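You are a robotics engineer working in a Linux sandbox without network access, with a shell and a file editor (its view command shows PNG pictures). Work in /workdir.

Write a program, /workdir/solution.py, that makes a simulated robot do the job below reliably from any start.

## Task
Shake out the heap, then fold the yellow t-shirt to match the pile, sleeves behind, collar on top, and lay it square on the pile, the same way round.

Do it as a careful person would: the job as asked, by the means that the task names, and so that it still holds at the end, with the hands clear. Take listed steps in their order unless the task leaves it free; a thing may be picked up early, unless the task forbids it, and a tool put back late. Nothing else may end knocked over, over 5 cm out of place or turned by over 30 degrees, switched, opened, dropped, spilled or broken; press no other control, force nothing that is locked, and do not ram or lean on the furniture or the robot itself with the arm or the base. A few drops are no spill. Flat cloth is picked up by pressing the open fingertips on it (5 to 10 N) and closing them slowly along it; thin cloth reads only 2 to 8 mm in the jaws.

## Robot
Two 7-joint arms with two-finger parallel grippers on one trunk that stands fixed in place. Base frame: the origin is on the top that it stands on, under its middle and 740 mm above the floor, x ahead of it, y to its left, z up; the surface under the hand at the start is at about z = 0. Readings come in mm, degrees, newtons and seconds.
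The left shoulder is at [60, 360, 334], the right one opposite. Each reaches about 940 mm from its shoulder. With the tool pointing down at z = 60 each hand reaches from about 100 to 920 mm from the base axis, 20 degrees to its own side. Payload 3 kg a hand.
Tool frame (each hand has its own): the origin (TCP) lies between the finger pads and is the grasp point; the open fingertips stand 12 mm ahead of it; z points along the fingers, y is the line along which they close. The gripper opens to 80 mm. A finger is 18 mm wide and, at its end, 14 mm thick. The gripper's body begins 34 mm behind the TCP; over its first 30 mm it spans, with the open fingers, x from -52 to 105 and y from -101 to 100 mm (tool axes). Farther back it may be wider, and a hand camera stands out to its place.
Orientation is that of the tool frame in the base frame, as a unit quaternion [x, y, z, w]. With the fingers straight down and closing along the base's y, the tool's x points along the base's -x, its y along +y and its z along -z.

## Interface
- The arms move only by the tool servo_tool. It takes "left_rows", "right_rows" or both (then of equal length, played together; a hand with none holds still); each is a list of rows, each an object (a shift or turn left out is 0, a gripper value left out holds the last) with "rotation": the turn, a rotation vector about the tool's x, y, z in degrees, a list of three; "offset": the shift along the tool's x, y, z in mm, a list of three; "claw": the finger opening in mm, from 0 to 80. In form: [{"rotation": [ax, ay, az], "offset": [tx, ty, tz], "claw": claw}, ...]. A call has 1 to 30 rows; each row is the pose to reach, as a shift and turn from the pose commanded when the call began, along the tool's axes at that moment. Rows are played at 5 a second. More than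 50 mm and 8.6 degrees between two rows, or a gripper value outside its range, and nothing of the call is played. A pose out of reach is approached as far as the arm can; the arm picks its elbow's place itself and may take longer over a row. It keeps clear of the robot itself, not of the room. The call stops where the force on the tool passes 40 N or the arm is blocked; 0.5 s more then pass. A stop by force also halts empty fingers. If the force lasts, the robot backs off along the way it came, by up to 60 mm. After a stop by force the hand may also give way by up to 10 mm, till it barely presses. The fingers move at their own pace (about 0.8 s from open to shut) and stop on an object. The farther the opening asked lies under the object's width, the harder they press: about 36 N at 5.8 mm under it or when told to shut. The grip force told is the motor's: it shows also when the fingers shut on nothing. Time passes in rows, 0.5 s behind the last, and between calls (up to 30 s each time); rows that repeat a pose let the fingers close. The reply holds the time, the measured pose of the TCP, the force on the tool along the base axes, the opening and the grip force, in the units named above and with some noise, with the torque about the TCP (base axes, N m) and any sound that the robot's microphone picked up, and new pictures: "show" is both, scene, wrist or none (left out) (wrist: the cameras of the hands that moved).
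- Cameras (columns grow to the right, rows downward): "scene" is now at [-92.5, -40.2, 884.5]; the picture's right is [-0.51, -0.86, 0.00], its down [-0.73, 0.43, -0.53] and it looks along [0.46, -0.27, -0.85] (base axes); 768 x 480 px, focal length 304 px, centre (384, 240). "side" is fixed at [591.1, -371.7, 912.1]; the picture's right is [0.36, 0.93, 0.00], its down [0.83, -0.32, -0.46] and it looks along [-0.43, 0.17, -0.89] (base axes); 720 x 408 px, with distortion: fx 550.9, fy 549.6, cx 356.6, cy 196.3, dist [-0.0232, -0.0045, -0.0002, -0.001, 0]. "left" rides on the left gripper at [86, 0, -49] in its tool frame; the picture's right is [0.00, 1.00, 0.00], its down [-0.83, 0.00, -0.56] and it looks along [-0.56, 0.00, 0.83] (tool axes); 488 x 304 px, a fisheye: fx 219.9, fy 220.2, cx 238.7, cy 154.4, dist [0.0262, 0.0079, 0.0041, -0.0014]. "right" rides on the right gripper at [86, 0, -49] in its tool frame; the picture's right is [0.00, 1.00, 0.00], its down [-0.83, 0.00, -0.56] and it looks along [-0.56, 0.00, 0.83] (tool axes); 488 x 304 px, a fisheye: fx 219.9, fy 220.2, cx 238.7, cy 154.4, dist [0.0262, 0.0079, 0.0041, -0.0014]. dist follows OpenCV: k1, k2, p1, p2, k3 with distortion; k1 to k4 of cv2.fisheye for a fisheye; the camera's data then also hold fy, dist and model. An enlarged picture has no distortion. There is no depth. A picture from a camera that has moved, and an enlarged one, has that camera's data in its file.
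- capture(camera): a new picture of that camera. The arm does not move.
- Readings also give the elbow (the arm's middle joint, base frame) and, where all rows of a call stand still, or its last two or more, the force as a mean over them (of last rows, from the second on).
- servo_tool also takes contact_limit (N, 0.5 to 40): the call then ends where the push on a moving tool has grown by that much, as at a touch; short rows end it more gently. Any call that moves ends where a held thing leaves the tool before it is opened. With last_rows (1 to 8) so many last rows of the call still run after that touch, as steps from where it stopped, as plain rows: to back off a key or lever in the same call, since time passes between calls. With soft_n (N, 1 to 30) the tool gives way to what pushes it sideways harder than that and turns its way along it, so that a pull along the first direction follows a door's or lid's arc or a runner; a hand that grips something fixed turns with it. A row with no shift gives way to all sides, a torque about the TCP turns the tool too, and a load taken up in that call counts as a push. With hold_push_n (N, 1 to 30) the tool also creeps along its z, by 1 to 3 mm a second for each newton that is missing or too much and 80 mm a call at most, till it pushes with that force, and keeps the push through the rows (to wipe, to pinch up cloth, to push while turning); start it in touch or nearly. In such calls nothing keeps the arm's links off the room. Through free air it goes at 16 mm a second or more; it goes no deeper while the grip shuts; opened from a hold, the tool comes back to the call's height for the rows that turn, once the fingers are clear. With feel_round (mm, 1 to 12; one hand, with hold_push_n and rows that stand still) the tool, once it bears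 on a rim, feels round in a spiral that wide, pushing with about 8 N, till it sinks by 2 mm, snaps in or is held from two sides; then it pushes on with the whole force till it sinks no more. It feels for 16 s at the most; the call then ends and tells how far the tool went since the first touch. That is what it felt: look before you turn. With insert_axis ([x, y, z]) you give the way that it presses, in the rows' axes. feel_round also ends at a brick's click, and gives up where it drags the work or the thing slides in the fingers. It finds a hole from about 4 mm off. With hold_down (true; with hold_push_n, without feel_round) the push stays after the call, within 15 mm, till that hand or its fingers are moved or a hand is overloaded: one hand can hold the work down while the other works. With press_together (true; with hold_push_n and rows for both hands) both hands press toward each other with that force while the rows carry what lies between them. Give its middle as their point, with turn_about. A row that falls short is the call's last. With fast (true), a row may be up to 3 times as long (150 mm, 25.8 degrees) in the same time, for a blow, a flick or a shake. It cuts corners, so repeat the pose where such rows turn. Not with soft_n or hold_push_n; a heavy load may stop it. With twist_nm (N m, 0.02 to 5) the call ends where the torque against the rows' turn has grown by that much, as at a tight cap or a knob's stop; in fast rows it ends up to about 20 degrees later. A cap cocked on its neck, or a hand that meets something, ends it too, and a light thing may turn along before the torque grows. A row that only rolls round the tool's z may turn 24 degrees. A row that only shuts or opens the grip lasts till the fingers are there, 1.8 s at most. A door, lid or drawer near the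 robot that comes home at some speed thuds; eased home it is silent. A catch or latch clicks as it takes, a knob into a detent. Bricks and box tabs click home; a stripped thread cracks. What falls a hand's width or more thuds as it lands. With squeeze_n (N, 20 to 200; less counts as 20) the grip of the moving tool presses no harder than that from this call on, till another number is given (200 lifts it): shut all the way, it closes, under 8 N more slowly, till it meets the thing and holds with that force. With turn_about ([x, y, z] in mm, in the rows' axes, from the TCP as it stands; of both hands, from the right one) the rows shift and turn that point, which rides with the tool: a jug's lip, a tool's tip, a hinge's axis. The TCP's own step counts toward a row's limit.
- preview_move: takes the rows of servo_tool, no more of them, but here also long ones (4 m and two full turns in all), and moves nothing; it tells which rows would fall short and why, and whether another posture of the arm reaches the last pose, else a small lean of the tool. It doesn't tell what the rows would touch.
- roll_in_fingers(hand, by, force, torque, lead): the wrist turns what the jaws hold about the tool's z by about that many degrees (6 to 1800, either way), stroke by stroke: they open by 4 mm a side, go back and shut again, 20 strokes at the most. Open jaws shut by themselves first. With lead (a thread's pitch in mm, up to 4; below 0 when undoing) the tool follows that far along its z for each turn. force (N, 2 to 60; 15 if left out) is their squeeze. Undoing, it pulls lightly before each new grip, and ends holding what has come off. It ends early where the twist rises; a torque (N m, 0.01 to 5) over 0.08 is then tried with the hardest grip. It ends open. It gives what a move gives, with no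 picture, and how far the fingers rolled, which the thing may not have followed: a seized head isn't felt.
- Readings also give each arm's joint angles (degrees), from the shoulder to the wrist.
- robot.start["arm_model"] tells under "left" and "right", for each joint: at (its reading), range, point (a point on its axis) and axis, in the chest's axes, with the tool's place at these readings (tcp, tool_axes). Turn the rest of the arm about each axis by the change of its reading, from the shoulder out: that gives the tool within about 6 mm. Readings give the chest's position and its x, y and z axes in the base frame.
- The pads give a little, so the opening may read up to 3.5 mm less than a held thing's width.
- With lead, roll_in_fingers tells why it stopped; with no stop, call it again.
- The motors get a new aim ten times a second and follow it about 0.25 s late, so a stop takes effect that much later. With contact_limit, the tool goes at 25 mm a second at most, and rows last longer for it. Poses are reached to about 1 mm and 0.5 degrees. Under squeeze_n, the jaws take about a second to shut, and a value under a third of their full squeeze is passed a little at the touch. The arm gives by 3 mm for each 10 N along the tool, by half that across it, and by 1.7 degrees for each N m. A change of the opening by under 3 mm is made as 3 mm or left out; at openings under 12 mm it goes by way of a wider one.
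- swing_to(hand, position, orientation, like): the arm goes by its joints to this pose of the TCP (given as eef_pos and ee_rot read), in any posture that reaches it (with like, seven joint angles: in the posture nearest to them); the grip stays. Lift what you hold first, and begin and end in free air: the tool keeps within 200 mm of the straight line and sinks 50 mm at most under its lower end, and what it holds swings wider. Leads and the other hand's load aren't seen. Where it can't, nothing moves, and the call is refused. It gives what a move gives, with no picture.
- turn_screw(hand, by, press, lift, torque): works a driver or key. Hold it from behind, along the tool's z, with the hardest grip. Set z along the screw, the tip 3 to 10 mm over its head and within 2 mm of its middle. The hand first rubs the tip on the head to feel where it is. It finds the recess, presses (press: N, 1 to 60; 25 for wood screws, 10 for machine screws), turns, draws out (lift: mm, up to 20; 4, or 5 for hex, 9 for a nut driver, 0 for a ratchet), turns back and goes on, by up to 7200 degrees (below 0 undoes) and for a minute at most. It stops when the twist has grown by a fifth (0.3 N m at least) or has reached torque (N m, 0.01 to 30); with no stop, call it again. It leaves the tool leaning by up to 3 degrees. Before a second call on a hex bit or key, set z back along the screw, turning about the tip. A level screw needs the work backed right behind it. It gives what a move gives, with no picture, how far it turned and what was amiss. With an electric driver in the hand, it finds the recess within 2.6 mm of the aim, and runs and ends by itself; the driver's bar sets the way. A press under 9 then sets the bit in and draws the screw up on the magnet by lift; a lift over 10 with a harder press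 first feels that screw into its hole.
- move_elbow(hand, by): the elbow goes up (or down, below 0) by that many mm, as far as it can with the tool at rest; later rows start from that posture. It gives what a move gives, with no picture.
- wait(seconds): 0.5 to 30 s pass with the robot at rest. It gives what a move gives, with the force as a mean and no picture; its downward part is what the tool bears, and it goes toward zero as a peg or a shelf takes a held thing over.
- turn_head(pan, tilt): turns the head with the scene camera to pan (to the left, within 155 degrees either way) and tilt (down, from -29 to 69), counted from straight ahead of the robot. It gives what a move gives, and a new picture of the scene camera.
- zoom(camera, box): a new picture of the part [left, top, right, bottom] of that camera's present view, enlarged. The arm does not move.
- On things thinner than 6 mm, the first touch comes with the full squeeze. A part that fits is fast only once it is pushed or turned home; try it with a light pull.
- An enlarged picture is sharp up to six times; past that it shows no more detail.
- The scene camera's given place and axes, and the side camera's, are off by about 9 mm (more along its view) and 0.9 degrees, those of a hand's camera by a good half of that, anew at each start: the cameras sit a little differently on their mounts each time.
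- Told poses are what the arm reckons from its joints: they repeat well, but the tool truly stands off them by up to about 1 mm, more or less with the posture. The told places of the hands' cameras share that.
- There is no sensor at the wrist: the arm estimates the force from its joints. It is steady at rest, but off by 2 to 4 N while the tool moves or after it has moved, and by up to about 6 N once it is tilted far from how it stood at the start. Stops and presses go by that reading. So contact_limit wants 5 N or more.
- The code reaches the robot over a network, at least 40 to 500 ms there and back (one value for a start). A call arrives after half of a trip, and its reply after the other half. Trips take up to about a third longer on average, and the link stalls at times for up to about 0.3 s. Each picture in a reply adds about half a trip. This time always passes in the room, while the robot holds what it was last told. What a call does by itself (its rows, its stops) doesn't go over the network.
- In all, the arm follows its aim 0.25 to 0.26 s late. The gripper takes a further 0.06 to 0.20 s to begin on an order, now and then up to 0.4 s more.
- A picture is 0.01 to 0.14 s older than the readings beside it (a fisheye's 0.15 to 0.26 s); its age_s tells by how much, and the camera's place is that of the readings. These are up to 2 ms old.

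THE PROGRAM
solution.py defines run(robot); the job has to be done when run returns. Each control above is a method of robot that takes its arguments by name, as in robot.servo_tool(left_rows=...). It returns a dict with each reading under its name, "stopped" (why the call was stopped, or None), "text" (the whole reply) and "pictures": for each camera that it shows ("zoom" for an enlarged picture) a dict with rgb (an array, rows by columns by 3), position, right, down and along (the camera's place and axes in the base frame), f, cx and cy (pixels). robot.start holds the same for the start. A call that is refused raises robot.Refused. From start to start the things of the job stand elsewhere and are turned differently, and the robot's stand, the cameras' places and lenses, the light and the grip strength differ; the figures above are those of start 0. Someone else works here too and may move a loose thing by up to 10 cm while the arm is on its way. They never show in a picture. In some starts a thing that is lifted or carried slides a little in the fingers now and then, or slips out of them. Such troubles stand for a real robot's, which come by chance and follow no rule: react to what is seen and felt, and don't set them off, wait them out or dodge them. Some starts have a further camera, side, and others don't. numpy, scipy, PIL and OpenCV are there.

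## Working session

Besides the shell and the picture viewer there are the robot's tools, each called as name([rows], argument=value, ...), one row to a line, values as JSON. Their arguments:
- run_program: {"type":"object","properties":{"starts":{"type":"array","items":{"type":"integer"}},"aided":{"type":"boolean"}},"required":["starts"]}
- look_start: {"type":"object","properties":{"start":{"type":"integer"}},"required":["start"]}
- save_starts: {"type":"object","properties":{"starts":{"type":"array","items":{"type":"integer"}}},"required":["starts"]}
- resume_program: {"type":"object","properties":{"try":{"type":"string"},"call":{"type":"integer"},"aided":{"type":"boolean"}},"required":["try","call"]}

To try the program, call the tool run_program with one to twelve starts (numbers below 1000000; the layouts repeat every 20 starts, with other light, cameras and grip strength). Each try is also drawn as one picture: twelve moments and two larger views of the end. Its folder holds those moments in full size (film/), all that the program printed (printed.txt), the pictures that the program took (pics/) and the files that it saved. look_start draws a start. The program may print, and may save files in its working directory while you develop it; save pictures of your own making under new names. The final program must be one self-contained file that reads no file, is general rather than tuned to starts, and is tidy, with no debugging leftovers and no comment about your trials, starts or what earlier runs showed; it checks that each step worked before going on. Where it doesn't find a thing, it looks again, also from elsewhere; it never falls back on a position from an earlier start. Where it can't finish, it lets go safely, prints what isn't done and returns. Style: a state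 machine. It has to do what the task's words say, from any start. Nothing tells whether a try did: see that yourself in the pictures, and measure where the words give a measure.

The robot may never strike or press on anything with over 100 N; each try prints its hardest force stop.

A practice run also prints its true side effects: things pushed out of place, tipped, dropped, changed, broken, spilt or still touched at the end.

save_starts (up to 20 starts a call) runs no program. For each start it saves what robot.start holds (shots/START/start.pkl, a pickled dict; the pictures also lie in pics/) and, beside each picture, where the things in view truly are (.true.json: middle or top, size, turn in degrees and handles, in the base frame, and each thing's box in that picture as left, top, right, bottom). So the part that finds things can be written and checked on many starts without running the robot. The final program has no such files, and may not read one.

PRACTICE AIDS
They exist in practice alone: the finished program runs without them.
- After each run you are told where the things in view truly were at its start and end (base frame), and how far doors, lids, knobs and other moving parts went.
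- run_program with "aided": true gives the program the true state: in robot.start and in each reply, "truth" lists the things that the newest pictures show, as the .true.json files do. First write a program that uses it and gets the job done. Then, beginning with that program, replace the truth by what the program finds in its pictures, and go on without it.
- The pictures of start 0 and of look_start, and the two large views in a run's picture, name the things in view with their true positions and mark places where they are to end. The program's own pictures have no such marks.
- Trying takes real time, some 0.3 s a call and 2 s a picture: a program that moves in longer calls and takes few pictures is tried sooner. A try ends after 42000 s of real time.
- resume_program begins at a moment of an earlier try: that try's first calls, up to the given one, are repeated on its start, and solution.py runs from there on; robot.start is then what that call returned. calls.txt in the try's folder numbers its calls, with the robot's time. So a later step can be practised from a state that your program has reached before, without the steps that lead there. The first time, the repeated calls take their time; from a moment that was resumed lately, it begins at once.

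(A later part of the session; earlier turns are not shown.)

View /tmp/a.png

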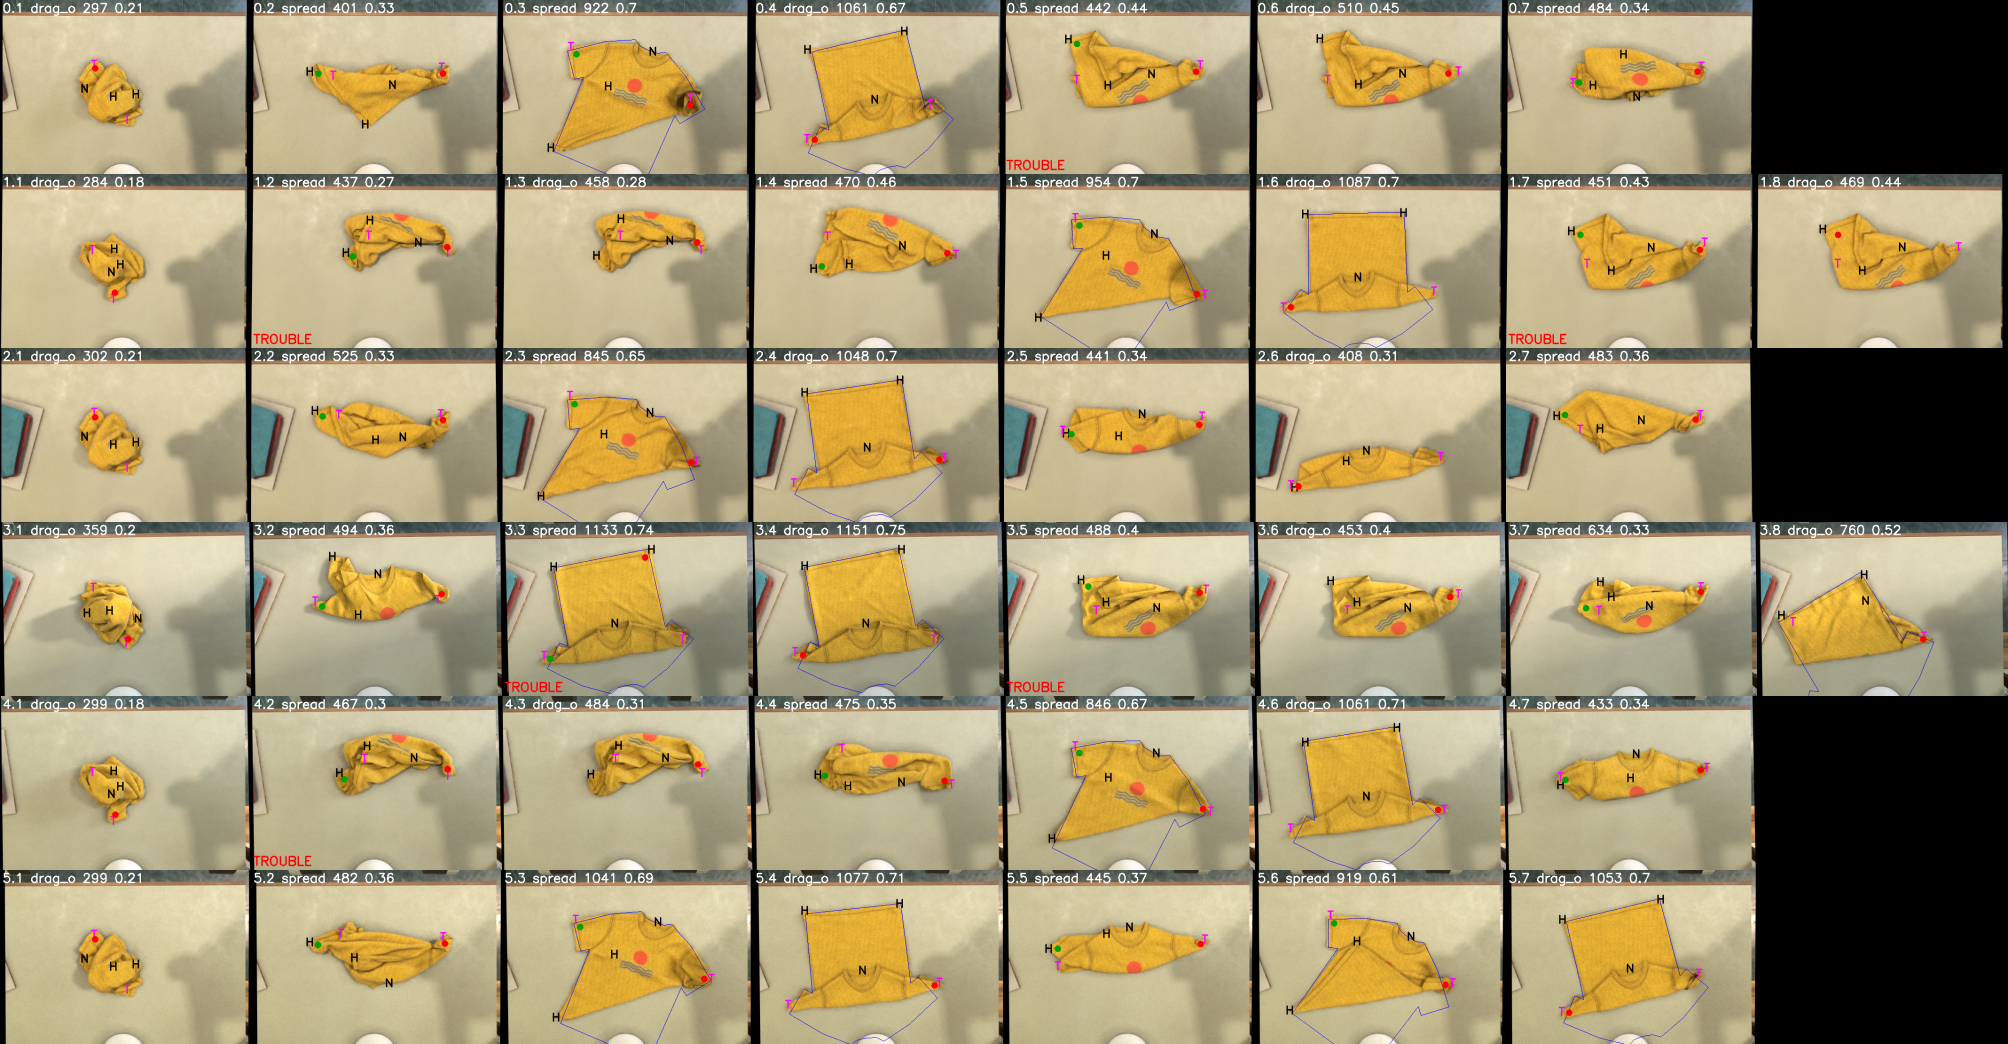

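View /tmp/b.png

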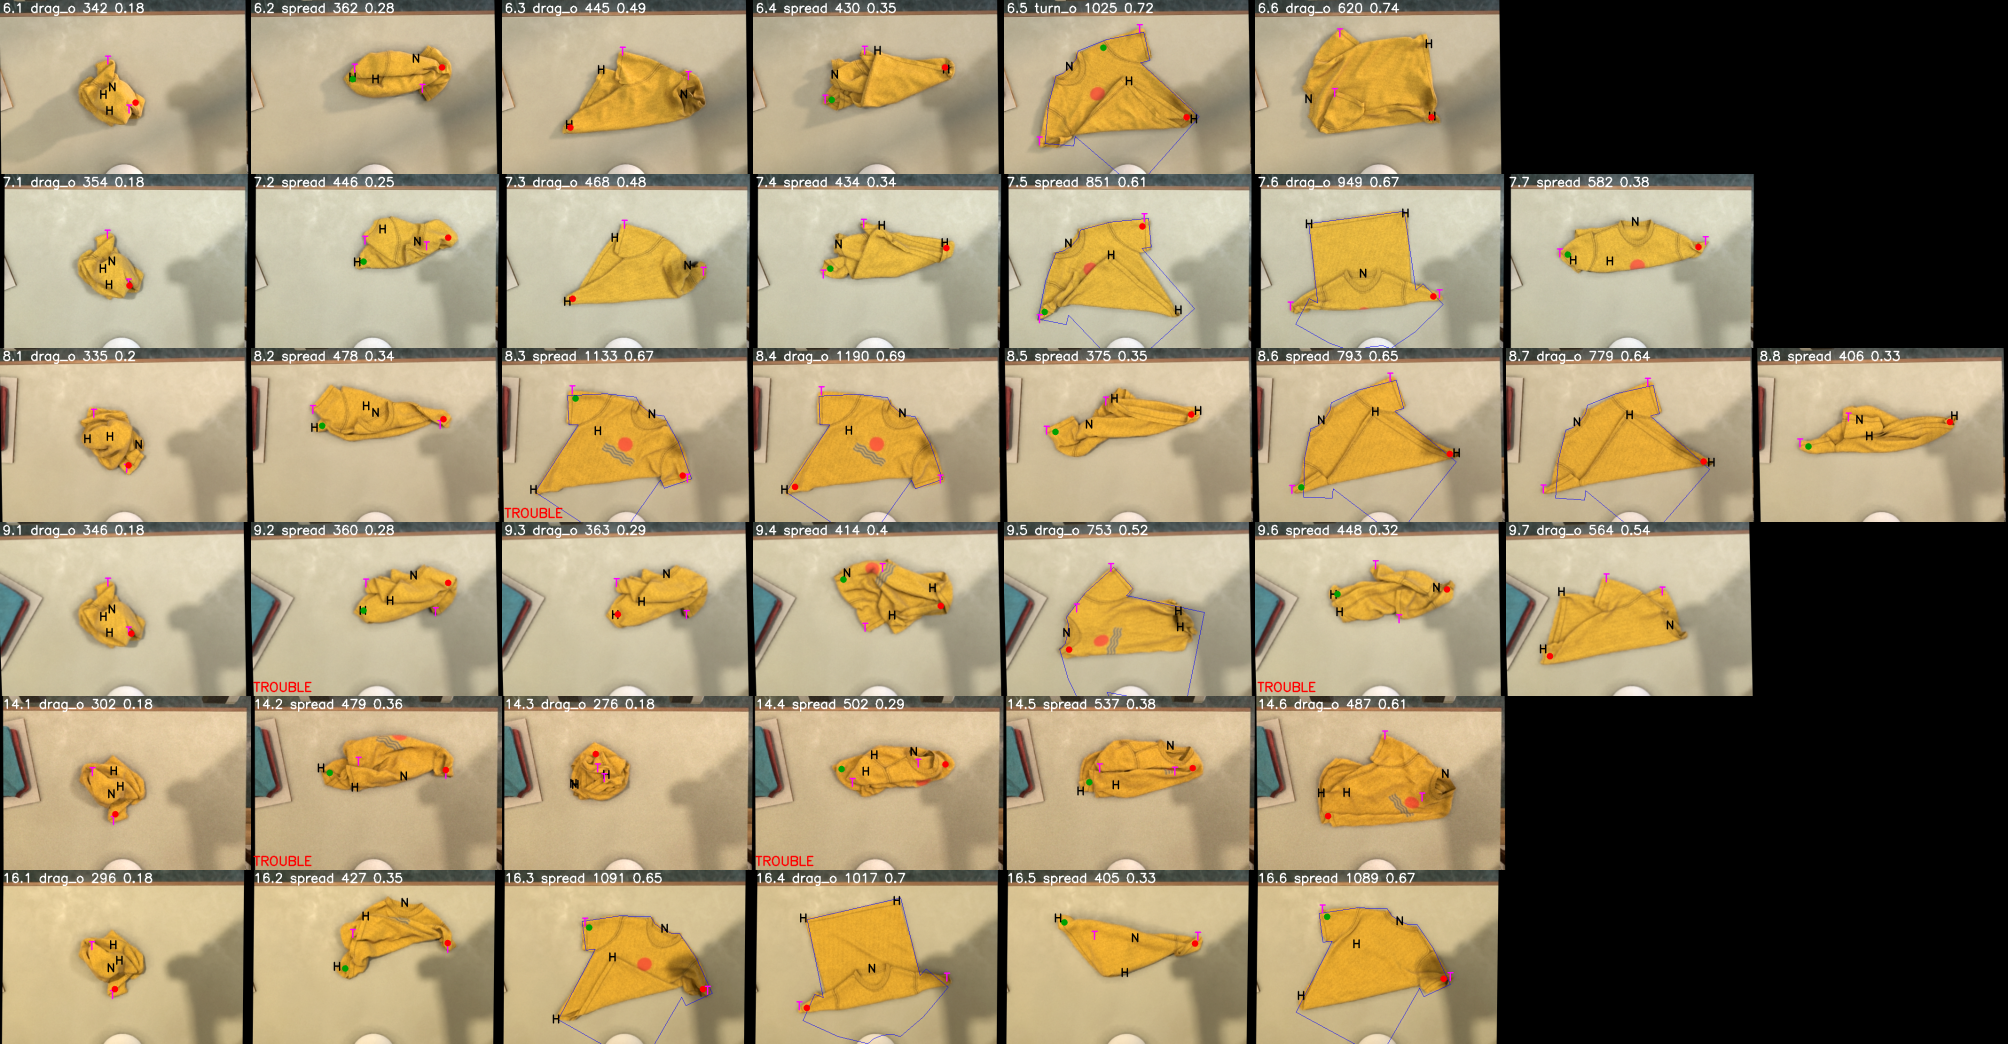

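```bash
cd /workdir; for n in 0 1 3 4 8 9 14; do echo "== $n"; grep -B3 "^TROUBLE" runs/010_start$n/log.txt | grep -v "^--" | sed -E 's/ q\[[^]]*\] el\[[^]]*\]//g' | cut -c1-150; done; echo; sed -n '/^SPREAD/,/^INSPECT/p' runs/010_start2/log.txt | sed -E 's/ q\[[^]]*\] el\[[^]]*\]//g' | cut -c1-170 | head -26
```

```text
== 0
  swing_to  r3310 s197 l[515,-202,130] w45.1 r[427,-582,130] w45.1 
  servo_tool r3330 s198 l[516,-201,20] w26.2 r[428,-582,20] w26.2 
  servo_tool r3610 s205 l[517,-202,15] w0.0 r[428,-582,17] w7.0 
TROUBLE the cloth is not in the fingers
== 1
  swing_to  r812 s83 l[392,-295,130] w80.1 r[428,-622,130] w44.5 
  servo_tool r837 s84 l[394,-292,20] w26.3 r[423,-595,21] w25.5 
  servo_tool r1114 s90 l[394,-293,15] w4.2 r[424,-595,20] w0.0 
TROUBLE the cloth is not in the fingers
  swing_to  r4166 s241 l[463,-206,130] w45.1 r[414,-588,130] w44.2 
  servo_tool r4185 s243 l[462,-207,20] w26.3 r[414,-587,20] w26.3 
  servo_tool r4411 s249 l[462,-208,14] w0.3 r[415,-587,17] w2.8 
TROUBLE the cloth is not in the fingers
  servo_tool r4501 s253 l[462,-207,116] w44.8 r[414,-588,121] w44.5 
INSPECT
  swing_to  r4510 s256 l[450,380,300] w44.8 r[414,-587,121] w44.5 
TROUBLE swing_to was refused: it found no way there; nothing moved
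RECOVER
  servo_tool r4513 s257 l[450,380,300] w44.8 r[414,-587,121] w44.5 
INSPECT
TROUBLE swing_to was refused: it found no way there; nothing moved
== 3
  swing_to  r1536 s114 l[218,-125,130] w45.1 r[543,-428,130] w45.1 
  servo_tool r1550 s116 l[218,-125,20] w26.2 r[543,-429,20] w25.9 
  servo_tool r1627 s118 l[218,-124,17] w4.3 r[543,-429,16] w0.0 
TROUBLE the cloth is not in the fingers
  swing_to  r2621 s170 l[450,-241,130] w45.1 r[430,-597,130] w44.6 
  servo_tool r2643 s171 l[450,-241,20] w26.2 r[431,-596,21] w25.7 
  servo_tool r2862 s178 l[450,-241,14] w0.0 r[431,-596,18] w2.2 
TROUBLE the cloth is not in the fingers
== 4
  swing_to  r854 s74 l[390,-267,129] w79.9 r[422,-597,130] w45.4 
  servo_tool r879 s76 l[390,-266,20] w26.3 r[423,-597,21] w26.3 
  servo_tool r1181 s82 l[390,-267,16] w5.0 r[425,-598,20] w0.0 
TROUBLE the cloth is not in the fingers
== 8
  swing_to  r1760 s116 l[506,-216,130] w44.9 r[260,-559,130] w45.2 
  servo_tool r1780 s118 l[495,-204,20] w25.8 r[248,-547,20] w26.1 
  servo_tool r2049 s124 l[496,-205,14] w3.2 r[247,-547,16] w0.0 
TROUBLE the cloth is not in the fingers
== 9
  swing_to  r1282 s82 l[372,-328,130] w80.0 r[471,-644,130] w45.4 
  servo_tool r1320 s84 l[373,-328,21] w25.4 r[462,-598,21] w26.2 
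  servo_tool r1681 s91 l[374,-328,18] w0.0 r[462,-598,20] w6.3 
TROUBLE the cloth is not in the fingers
  servo_tool r4608 s230 l[450,-120,439] w3.1 r[450,-569,440] w2.1 
  servo_tool r4667 s234 l[450,-120,440] w3.1 r[450,-570,440] w2.1 
  servo_tool r4733 s238 l[215,-108,24] w3.1 r[293,-549,24] w0.0 
TROUBLE the cloth is not in the fingers
== 14
  servo_tool r1080 s86 l[410,-219,20] w26.3 r[419,-590,20] w26.5 
  servo_tool r1391 s92 l[411,-220,16] w3.8 r[420,-590,19] w7.9 
  servo_tool r1516 s96 l[450,-159,438] w2.2 r[450,-531,438] w0.0 
TROUBLE the cloth is not in the fingers
  servo_tool r2889 s156 l[423,-253,16] w4.3 r[437,-584,18] w5.8 
  servo_tool r2987 s159 l[450,-179,437] w4.0 r[450,-509,438] w2.5 
  servo_tool r3102 s163 l[451,-100,439] w0.0 r[451,-591,440] w2.5 stopped in row 9 (left hand): the held thing left the tool; the commanded pose i
TROUBLE the cloth is not in the fingers

SPREAD
  swing_to  r715 s67 l[450,380,300] w80.0 r[426,-583,130] w45.0 
  swing_to  r725 s70 l[437,-199,130] w80.0 r[426,-583,130] w45.0 
  servo_tool r747 s72 l[438,-198,20] w25.9 r[427,-582,20] w25.9 
  servo_tool r974 s78 l[438,-199,16] w2.2 r[427,-582,17] w4.3 
  servo_tool r1067 s82 l[448,-151,437] w2.2 r[449,-536,437] w4.2 
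  servo_tool r1168 s85 l[449,-95,440] w2.2 r[449,-595,440] w4.0 stopped in row 7 (right hand): the force on the tool changed by as much as was a
  servo_tool r1193 s86 l[450,-101,439] w2.2 r[450,-589,440] w4.0 
  servo_tool r1320 s90 l[450,-100,439] w2.2 r[450,-589,440] w4.0 
  servo_tool r1483 s94 l[213,-108,24] w2.2 r[297,-590,24] w4.2 
  servo_tool r1567 s96 l[214,-108,129] w45.1 r[297,-590,130] w45.1 
INSPECT
SPREAD
  swing_to  r1617 s110 l[450,380,300] w45.1 r[302,-584,130] w45.1 
  swing_to  r1627 s113 l[489,-214,130] w45.1 r[302,-584,130] w45.1 
  servo_tool r1648 s115 l[477,-202,20] w26.2 r[290,-572,20] w26.2 
  servo_tool r1736 s117 l[478,-203,15] w3.0 r[290,-572,16] w2.9 
  servo_tool r1898 s121 l[449,-138,437] w3.0 r[452,-552,439] w2.7 
  servo_tool r1991 s124 l[450,-101,439] w3.0 r[450,-591,439] w2.7 stopped in row 6 (right hand): the force on the tool changed by as much as was a
  servo_tool r2017 s125 l[450,-106,440] w3.0 r[450,-583,440] w2.7 
  servo_tool r2147 s128 l[450,-106,440] w3.0 r[450,-584,440] w2.7 
  servo_tool r2329 s133 l[212,-107,25] w3.0 r[297,-577,24] w2.7 
  servo_tool r2371 s136 l[218,-111,129] w44.5 r[302,-582,130] w45.0 
INSPECT
SPREAD
  swing_to  r2962 s177 l[450,380,300] w44.5 r[411,-593,130] w45.1 
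```

```bash
cd /workdir; python3 - <<'EOF'
import re,glob
# every pinch: duration, z before/after, widths
for f in sorted(glob.glob('runs/010_*/log.txt'),key=lambda f:int(re.search(r'start(\d+)',f)[1])):
    L=open(f).read().splitlines(); out=[]; prev=None
    for l in L:
        m=re.match(r'  (\w+) +r(\d+) s(\d+) l\[(.*?)\] w(-?[\d.]+) .*? r\[(.*?)\] w(-?[\d.]+)',l)
        if not m: continue
        cur=(m[1],int(m[2]),int(m[3]),[int(x) for x in m[4].split(',')],float(m[5]),[int(x) for x in m[6].split(',')],float(m[7]))
        if prev and prev[0]=='servo_tool' and 24<prev[6]<29 and cur[6]<20:
            two=prev[3][2]<40
            out.append(('L%d/%.1f '%(cur[3][2],cur[4]) if two else '')+'R%d/%.1f %ds'%(cur[5][2],cur[6],cur[2]-prev[2]))
        prev=cur
    print(f[5:17],' | '.join(out))
EOF
grep -B6 -A6 "no way" runs/010_start1/log.txt | cut -c1-170 | head -30
```

```text
010_start0/l R16/2.8 2s | L16/3.1 R19/2.1 2s | L15/3.8 R16/2.8 6s | R19/5.6 7s | L15/0.0 R17/7.0 7s | R17/2.4 6s
010_start1/l R19/4.8 2s | L15/4.2 R20/0.0 6s | R19/4.8 6s | L15/4.2 R16/4.2 6s | L14/3.1 R15/3.1 2s | R17/4.5 2s | L14/0.3 R17/2.8 6s
010_start2/l R18/2.2 2s | L16/2.2 R17/4.3 6s | L15/3.0 R16/2.9 2s | R16/2.9 2s | L17/3.9 R17/2.5 3s | R19/3.0 6s
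010_start3/l R18/2.6 2s | L16/3.8 R19/1.9 2s | L17/4.3 R16/0.0 2s | R17/5.0 3s | L14/0.0 R18/2.2 7s | R17/5.0 6s | L18/3.1 R17/5.8 6s
010_start4/l R20/4.3 2s | L16/5.0 R20/0.0 6s | R20/2.5 3s | L15/2.9 R15/4.3 7s | L15/3.2 R15/5.8 6s | R17/2.9 3s
010_start5/l R18/3.6 2s | L15/8.3 R18/3.6 6s | L15/4.0 R16/3.2 6s | R18/4.7 2s | L17/2.9 R17/3.6 2s | L15/3.2 R17/4.0 3s
010_start6/l R26/4.0 2s | L18/5.0 R20/3.6 6s | R19/3.6 2s | L15/2.9 R19/4.0 6s | L16/2.2 R16/2.9 2s
010_start7/l R28/3.3 2s | L16/2.2 R22/7.9 7s | R18/3.3 2s | L16/2.9 R17/3.3 2s | L18/2.6 R15/3.5 6s | R17/2.9 6s
010_start8/l R18/4.3 6s | L15/4.1 R18/1.7 2s | L14/3.2 R16/0.0 6s | R17/1.7 6s | L16/2.9 R17/1.7 3s | L17/3.5 R15/3.8 2s | R16/2.3 3s
010_start9/l R27/6.3 6s | L18/0.0 R20/6.3 7s | R18/3.4 3s | L16/5.5 R17/2.1 6s | R18/4.2 6s | L18/3.1 R18/2.5 6s
010_start14/ R20/7.4 6s | L16/3.8 R19/7.9 6s | R20/2.9 3s | L16/4.3 R18/5.8 7s | L17/2.3 R19/7.4 6s
010_start16/ R19/5.4 7s | L16/3.4 R19/2.7 6s | L15/2.7 R15/3.4 7s | R17/3.1 2s | L16/1.4 R17/2.7 7s
TROUBLE the cloth is not in the fingers
RECOVER
  servo_tool r4474 s251 l[463,-208,16] w44.8 q[53,52,2] el[238,120,465] r[415,-586,18] w44.5 q[-32,23,0] el[227,-466,594] 
  servo_tool r4501 s253 l[462,-207,116] w44.8 q[52,40,3] el[221,147,521] r[414,-588,121] w44.5 q[-33,3,0] el[144,-414,645] 
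INSPECT
  swing_to  r4510 s256 l[450,380,300] w44.8 q[-32,-29,28] el[5,280,646] r[414,-587,121] w44.5 q[-33,3,0] el[145,-414,645] 
TROUBLE swing_to was refused: it found no way there; nothing moved
RECOVER
  servo_tool r4513 s257 l[450,380,300] w44.8 q[-32,-29,28] el[5,280,646] r[414,-587,121] w44.5 q[-33,3,0] el[145,-414,645] 
INSPECT
TROUBLE swing_to was refused: it found no way there; nothing moved
RECOVER
  servo_tool r4516 s258 l[450,380,300] w44.8 q[-32,-29,28] el[5,280,646] r[414,-587,121] w44.5 q[-33,3,0] el[145,-414,645] 
INSPECT
  swing_to  r4525 s262 l[450,380,300] w44.8 q[-32,-29,28] el[5,280,646] r[490,-370,560] w44.5 q[-11,4,11] el[164,-365,644] 
  wait      r4528 s263 l[450,380,300] w44.8 q[-32,-29,28] el[5,280,646] r[490,-370,560] w44.5 q[-11,4,11] el[164,-365,644] 
look 8 [([[348, -305, 18], [479, -178, 6], [370, -230, 1], [422, -615, 16]], [422, -432, 1], 0.44, 44.0)]
```

```bash
cd /workdir; SC=1 FIRST=5 N=2 python3 dev/sheet.py /tmp/a.png 010 6; python3 - <<'EOF'
import cv2,glob
print(sorted(glob.glob('/workdir/runs/010_start6/film/*')))
EOF
sed -n '/^TURN_OVER/,$p' runs/010_start6/log.txt | sed -E 's/ q\[[^]]*\] el\[[^]]*\]//g' | cut -c1-200; grep -n "def \|^class " dev/e5.py
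```

```text
['/workdir/runs/010_start6/film/00_0s.png', '/workdir/runs/010_start6/film/01_17s.png', '/workdir/runs/010_start6/film/02_29s.png', '/workdir/runs/010_start6/film/03_54s.png', '/workdir/runs/010_start6/film/04_73s.png', '/workdir/runs/010_start6/film/05_84s.png', '/workdir/runs/010_start6/film/06_102s.png', '/workdir/runs/010_start6/film/07_117s.png', '/workdir/runs/010_start6/film/08_141s.png', '/workdir/runs/010_start6/film/09_175s.png', '/workdir/runs/010_start6/film/10_198s.png', '/workdir/runs/010_start6/film/11_232s.png']
TURN_OVER
  swing_to  r4201 s194 l[450,380,300] w45.0 r[291,-558,130] w45.0 
  swing_to  r4211 s198 l[512,-292,130] w45.0 r[291,-558,130] w45.0 
  servo_tool r4232 s200 l[504,-286,21] w25.9 r[282,-552,20] w25.9 
  servo_tool r4294 s202 l[505,-287,16] w2.2 r[282,-553,16] w2.9 
  servo_tool r4436 s208 l[449,-194,426] w2.2 r[452,-543,428] w2.5 
  servo_tool r4571 s215 l[449,-194,426] w2.2 r[452,-543,428] w2.5 
  servo_tool r4655 s221 l[236,-199,24] w2.2 r[266,-540,23] w2.5 
  servo_tool r4683 s223 l[254,-214,129] w44.6 r[284,-557,128] w44.6 
INSPECT
  swing_to  r4691 s227 l[449,380,300] w44.6 r[284,-557,128] w44.6 
  swing_to  r4700 s230 l[450,380,300] w44.6 r[490,-370,561] w44.6 
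  wait      r4703 s232 l[450,380,300] w44.6 r[490,-370,560] w44.6 
look 6 [([[515, -523, 2], [285, -534, 12], [360, -226, 15], [550, -243, 1]], [340, -140, 2], 0.74, 29.0)]
   match 620 angle 10 [398, -559] [[0.0, 0.8, 0.0, 0.7, 0.5, 0.9, 1.0], [0.0, 0.0, 0.0, 0.0, 0.0, 0.5, 0.6]] print 0.0 area 109865.25
   -> drag_out [[281, -533]]
5:def unit(v):
7:def topmask(c, z=4):
18:def xy(c):
20:def corners(m, c):
34:def pose(h, p, yaw, level=False):
46:def run(robot):
52:    def truth():
54:    def say(*a): print(*a, file=log, flush=True)
56:    def rep(tag):
60:    def look(tag):
75:    def fits(goal):
80:    def plan(pl, pr):
87:    def pinch(goal, opening=26):
95:    def held(hs): return all(b.s[h + "_grip_width"] > 0.8 for h in hs)
96:    def release(hs):
98:    def pair(x, y, z, D, phi=0, yaws=(-90, 90), dz=0):
102:    def seq(ps): return {h: [p[h] for p in ps] for h in HANDS}
103:    def raise_pair(goal, D, y, Z):
112:    def shake(hs):
115:    def lay(y, D, z0, x0, x1):
123:    def cycle(goal, stretch=True, y=-345, z0=390, x0=610, x1=215, slack=0):
135:    def far_frame(kp):
192:        def either(a, c):
202:            def score(a, c):
```

View /tmp/a.png

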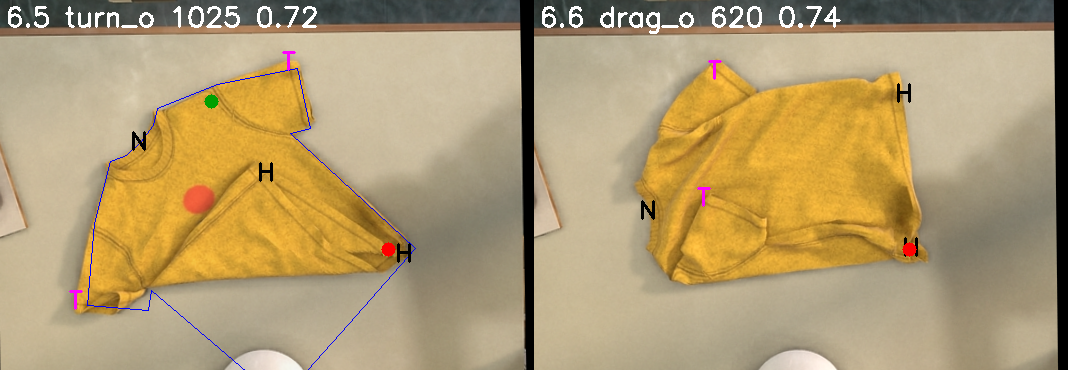

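```bash
cd /workdir; sed -n 108,190p dev/e5.py; python3 - <<'EOF'
import cv2,numpy as np
ims=[]
for d,k in ((2,5),(2,6),(2,7),(4,6),(4,7),(4,8)):
    im=cv2.imread(f'runs/006_start{d}/top_{k}.png'); im=np.clip(im*(235/np.percentile(im,99)),0,255).astype(np.uint8); cv2.putText(im,f'{d}.{k}',(5,25),0,1,(255,255,255),2); ims.append(im)
cv2.imwrite('/tmp/a.png',np.vstack([np.hstack(ims[:3]),np.hstack(ims[3:])]))
EOF
grep -vE "^  " runs/006_start2/log.txt | cut -c1-170 | tail -9;  grep -vE "^  " runs/006_start4/log.txt | cut -c1-170| tail -9
```

```text
        for a, z in ((0, 40), (0.1, 110), (0.35, 0.5 * Z), (0.7, 0.8 * Z), (1, Z)):
            q = c + (np.array([450, y]) - c) * a
            ps.append(pair(q[0], q[1], z, D, phi * (1 - a), y0 + (y1 - y0) * a))
        b.move(seq(ps), step=48); rep("raised")
    def shake(hs):
        offs = [(70, 50), (70, 50), (-40, -30), (-40, -30)] * 2 + [(0, 0)] * 3
        b.play({h: [(b.pos(h) + [dx, 0, dz], b.rot(h), None) for dx, dz in offs] for h in hs}, fast=True); rep("shaken")
    def lay(y, D, z0, x0, x1):
        ps = [pair(x0, y, z0, D)] * 3
        n = 13
        for i in range(1, n + 1):
            ps.append(pair(x0 + (x1 + 20 - x0) * i / n, y, z0 + (28 - z0) * i / n, D))
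        ps.append(pair(x1, y, 24, D))
        b.move(seq(ps), step=48); rep("laid")
        release(HANDS)
    def cycle(goal, stretch=True, y=-345, z0=390, x0=610, x1=215, slack=0):
        if not pinch(goal):
            release(goal); return False
        D = np.linalg.norm(goal["left"][0] - goal["right"][0]) - slack
        raise_pair(goal, D, y, 440 if stretch else z0 + 30)
        if stretch and held(HANDS):
            b.move(seq([pair(450, y, 440, 520)]), step=10, contact_limit=5); rep("stretched")
            D = b.pos("left")[1] - b.pos("right")[1] - 12
            b.move(seq([pair(450, y, 440, D)])); rep("eased %.0f" % D)
        if held(HANDS) and (stretch or var % 2): shake(HANDS)
        lay(y, D, z0, x0, x1)
        return True
    def far_frame(kp):
        i = int(kp[1, 0] > kp[0, 0]); H, T, N = kp[i], kp[3 - i], kp[4]
        A = np.array([[150, 2], [235, 322], [0, 412.]]); B = np.array([H, T, N])
        a, c = A - A.mean(0), B - B.mean(0)
        th = math.atan2((a[:, 0] * c[:, 1] - a[:, 1] * c[:, 0]).sum(), (a * c).sum())
        R = np.array([[math.cos(th), -math.sin(th)], [math.sin(th), math.cos(th)]])
        err = np.abs(a @ R.T - c).max()
        say("frame", math.degrees(th), err)
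        return (lambda q: (np.array(q, float) - A.mean(0)) @ R.T + B.mean(0)), err
    last = None; mode = "open"
    for k in range(9):
        m, ct, kp, red = look(k)
        cs = corners(m, ct)
        lab = {}
        for j in range(4):
            d = [np.linalg.norm(c[0] - kp[j]) for c in cs]
            if min(d) < 35: lab[j] = cs[int(np.argmin(d))]
        grip = lambda c: c[0] + 27 * c[1]
        say("corners", [(ri(c[0]), round(c[2], 2)) for c in cs], "named", list(lab), "red", red, "area", m.sum() * RES**2)
        if mode in ("side", "folded"):
            F, err = far_frame(kp)
            if err < 25 and mode == "folded":
                pl, pr = F([200, 315]), F([130, 22])
                g = plan(pl, pr)
                if g is None or not pinch(g): return
                e = unit(F([0, 0]) - F([1, 0]))
                ps = []
                for a in np.radians(np.linspace(0, 180, 11)[1:]):
                    ps.append({h: pose(h, np.r_[g[h][0] + e * R * (1 - math.cos(a)), 17 + 0.75 * R * math.sin(a) + 7 * a / math.pi], g[h][1]) for h, R in (("left", 200 - 95 - 6), ("right", 130 - 95 - 6))})
                b.move(seq(ps), step=48); rep("folded")
                release(HANDS); look(k + 1)
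                return
            if err < 25 and mode == "side":
                off = 95 if red > 300 else 128
                g = plan(F([off, 398 if off == 95 else 385]), F([off, 20]))
                if g:
                    say("LINE", off)
                    cycle(g, False, -335, off + 250, 240 + off + 250, 235, 2)
                    mode = "folded" if off == 95 else "side"
                    continue
            mode = "open"
        if k == 0 and var % 2:
            cen = xy(ct).mean(0)
            c = max([c for c in cs if np.linalg.norm(c[0] - BASE["right"]) > 270], key=lambda c: np.linalg.norm(c[0] - cen))
            say("SINGLE")
            pinch({"right": (grip(c), 0)})
            b.move({"right": [pose("right", b.pos("right") + [0, 0, 40], 0), pose("right", [380, -200, 330], 0), pose("right", [360, -110, 560], 0)]}, step=48)
            shake(["right"])
            b.move({"right": [pose("right", [440, -600, 30], 0)]}, step=45); rep("dragged")
            release(["right"])
            continue
        g = None
        for hh, tt in ((0, 3), (1, 2)):
            if g is None and hh in lab and tt in lab and 240 < np.linalg.norm(kp[hh] - kp[tt]):
                g = plan(grip(lab[tt]), grip(lab[hh]))
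        if g:
released r4121 s 242.6 [([438, -138, 112], 44.5, [-1, -2, 1]), ([430, -516, 112], 44.9, [0, -1, 0])] None ([[248, -541, 9], [490, -533, 2], [571, -213, 6], [351, -205, 16
look 8 r4133 s 247.2 [([430, 89, 325], 44.5, [-1, 0, 2]), ([490, -370, 560], 80.0, [1, 0, 0])] None ([[248, -541, 9], [490, -533, 2], [571, -213, 6], [351, -205, 16]], 0.
corners [([512, -535], 0.27), ([242, -547], 0.28), ([539, -296], 0.33), ([582, -218], 0.36), ([402, -115], 0.37), ([305, -114], 0.38), ([248, -168], 0.44)] named [0, 1, 2
frame -0.5926527847911838 5.787299867839479
low r4148 s 250.7 [([542, -221, 20], 25.6, [-1, -1, 1]), ([469, -511, 20], 26.4, [-1, 0, 1])] None ([[248, -541, 9], [490, -533, 1], [572, -213, 1], [351, -205, 16]], 0.7
pinch r4328 s 258.1 [([542, -221, 15], 5.1, [2, -2, 6]), ([470, -512, 15], 2.9, [0, -3, 6])] None ([[254, -544, 9], [484, -524, 1], [562, -209, 1], [351, -206, 16]], 0.77
folded r4420 s 260.7 [([344, -218, 23], 2.5, [1, -1, 6]), ([410, -511, 21], 2.7, [1, 0, 2])] None ([[254, -544, 9], [436, -522, 13], [362, -200, 8], [346, -203, 3]], 0.58
released r4521 s 264.0 [([343, -218, 121], 44.7, [1, -1, -1]), ([410, -512, 121], 44.7, [1, 0, -1])] None ([[254, -544, 9], [450, -521, 15], [377, -205, 13], [348, -201, 
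look 9 r4540 s 269.1 [([422, 88, 331], 44.7, [0, -1, 1]), ([490, -370, 560], 79.6, [1, 0, 1])] None ([[254, -544, 9], [450, -521, 15], [377, -205, 13], [348, -201, 9]], 0
laid r4810 s 268.2 [([234, -153, 24], 1.8, [1, 0, -1]), ([236, -517, 24], 2.2, [0, 0, -2])] None ([[293, -521, 5], [478, -493, 2], [584, -206, 3], [346, -195, 38]], 0.73)
released r4848 s 271.4 [([233, -154, 124], 45.4, [1, 0, -2]), ([235, -518, 124], 45.0, [0, 0, -2])] None ([[296, -523, 4], [479, -492, 2], [584, -206, 3], [349, -194, 36]
look 8 r4873 s 279.2 [([401, 80, 320], 45.4, [1, 0, -1]), ([490, -371, 560], 79.9, [-1, 0, 3])] None ([[296, -523, 4], [479, -492, 2], [584, -206, 3], [349, -194, 36]], 0
corners [([545, -462], 0.28), ([239, -510], 0.29), ([594, -210], 0.32), ([294, -108], 0.35), ([539, -283], 0.35), ([244, -145], 0.36), ([401, -102], 0.37)] named [2] red 
frame -0.8171318639287283 24.284245855327327
LINE 95
low r4903 s 284.5 [([436, -119, 21], 26.3, [1, -1, 0]), ([431, -500, 20], 25.6, [-1, -3, 0])] None ([[296, -523, 4], [479, -492, 2], [584, -206, 3], [348, -194, 36]], 0.7
pinch r5007 s 291.3 [([436, -120, 14], 0.0, [2, 0, 6]), ([431, -499, 15], 2.9, [2, -1, 6])] None ([[310, -530, 6], [467, -494, 2], [585, -208, 1], [361, -188, 31]], 0.73)
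released r5042 s 293.7 [([436, -119, 112], 45.4, [1, 0, -2]), ([430, -499, 112], 45.0, [0, -2, 0])] None ([[306, -528, 6], [476, -494, 2], [578, -197, 1], [358, -191, 30]
```

View /tmp/a.png

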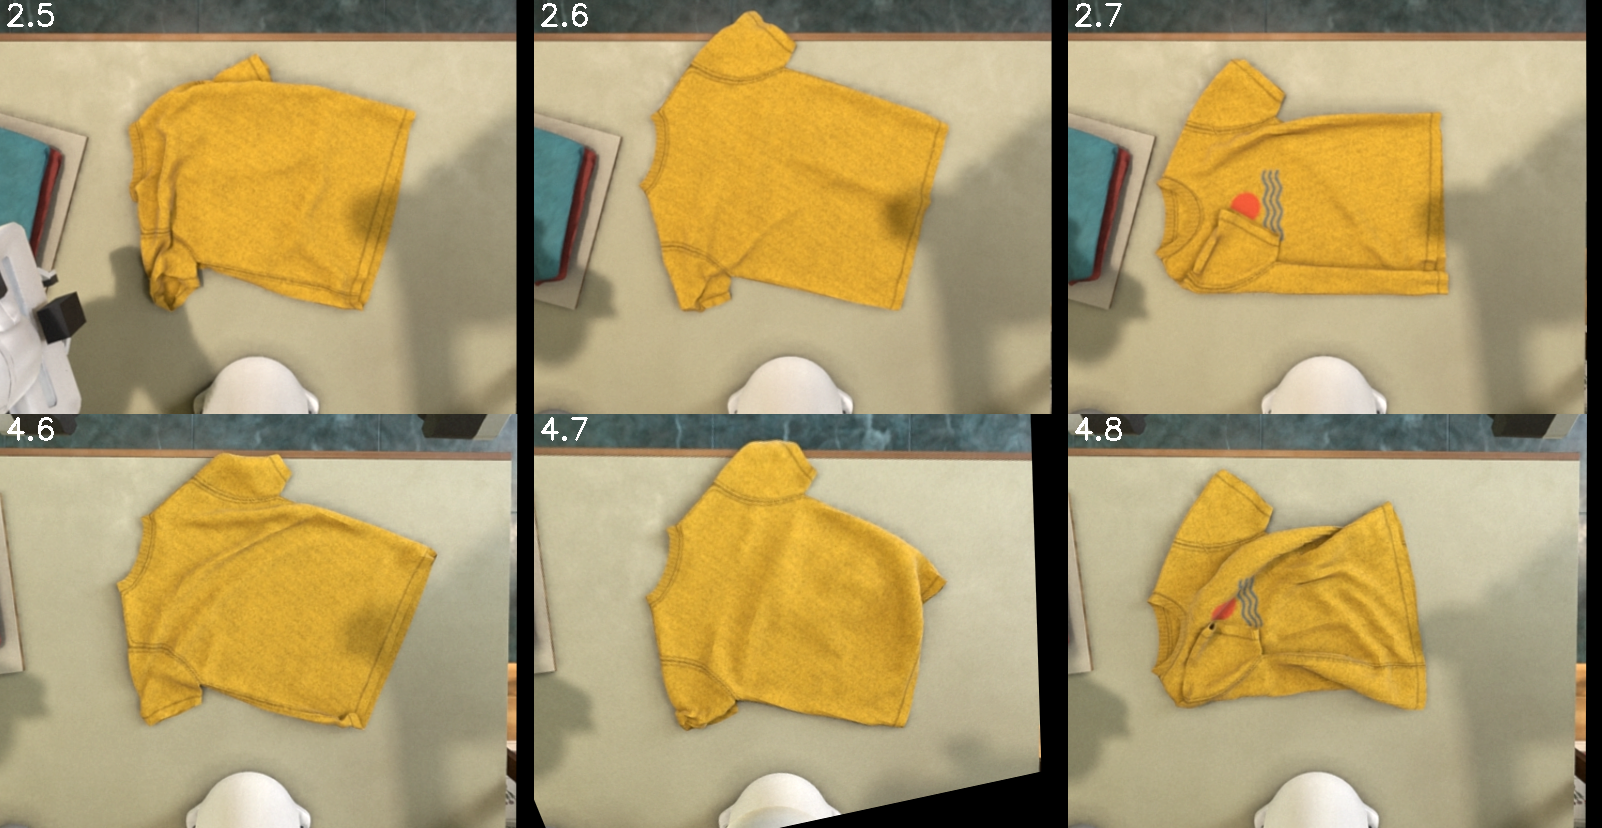

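```bash
cd /workdir; for k in "8 6" "8 7" "7 5" "6 5" "9 5" "3 8" "14 6"; do set -- $k; grep -A2 "^look $2 " runs/010_start$1/log.txt | tail -2 | cut -c1-200; done
```

```text
   match 793 angle -38 [172, -517] [[0.0, 0.7, 0.9, 0.9, 0.7, 0.4, 0.4], [0.0, 0.0, 0.0, 0.0, 0.5, 1.0, 0.8]] print 0.0 area 94659.75
   -> spread [[211, -118], [318, -592]]
   match 779 angle -40 [152, -521] [[0.0, 0.7, 0.9, 0.9, 0.8, 0.4, 0.5], [0.0, 0.0, 0.0, 0.0, 0.3, 1.0, 0.9]] print 0.0 area 93582.0
   -> drag_out [[293, -602]]
   match 851 angle -47 [123, -465] [[0.0, 0.0, 0.7, 1.0, 1.0, 1.0, 0.8], [0.0, 0.0, 0.0, 0.2, 0.8, 1.0, 0.9]] print 816.75 area 86647.5
   -> spread [[215, -99], [489, -412]]
   match 1025 angle -41 [168, -492] [[0.2, 0.9, 0.8, 0.9, 0.8, 0.9, 0.9], [0.0, 0.0, 0.0, 0.4, 0.6, 1.0, 1.0]] print 1435.5 area 105588.0
   -> turn_over [[504, -286], [282, -552]]
   match 753 angle -11 [217, -578] [[0.0, 0.5, 1.0, 1.0, 1.0, 1.0, 0.9], [0.0, 0.0, 0.0, 0.0, 0.0, 0.3, 1.0]] print 0.0 area 71471.25
   -> drag_out [[248, -175]]
   match 760 angle 121 [415, -171] [[0.9, 0.4, 0.0, 0.0, 0.0, 0.0, 0.0], [0.8, 0.6, 0.0, 0.4, 0.0, 0.0, 0.0]] print 0.0 area 75685.5
   -> drag_out [[282, -502]]
   match 487 angle -178 [396, -176] [[1.0, 1.0, 0.0, 0.0, 0.0, 0.7, 0.8], [0.1, 0.0, 0.0, 0.0, 0.0, 0.0, 0.0]] print 3276.0 area 89028.0
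   -> drag_out [[272, -203]]
```

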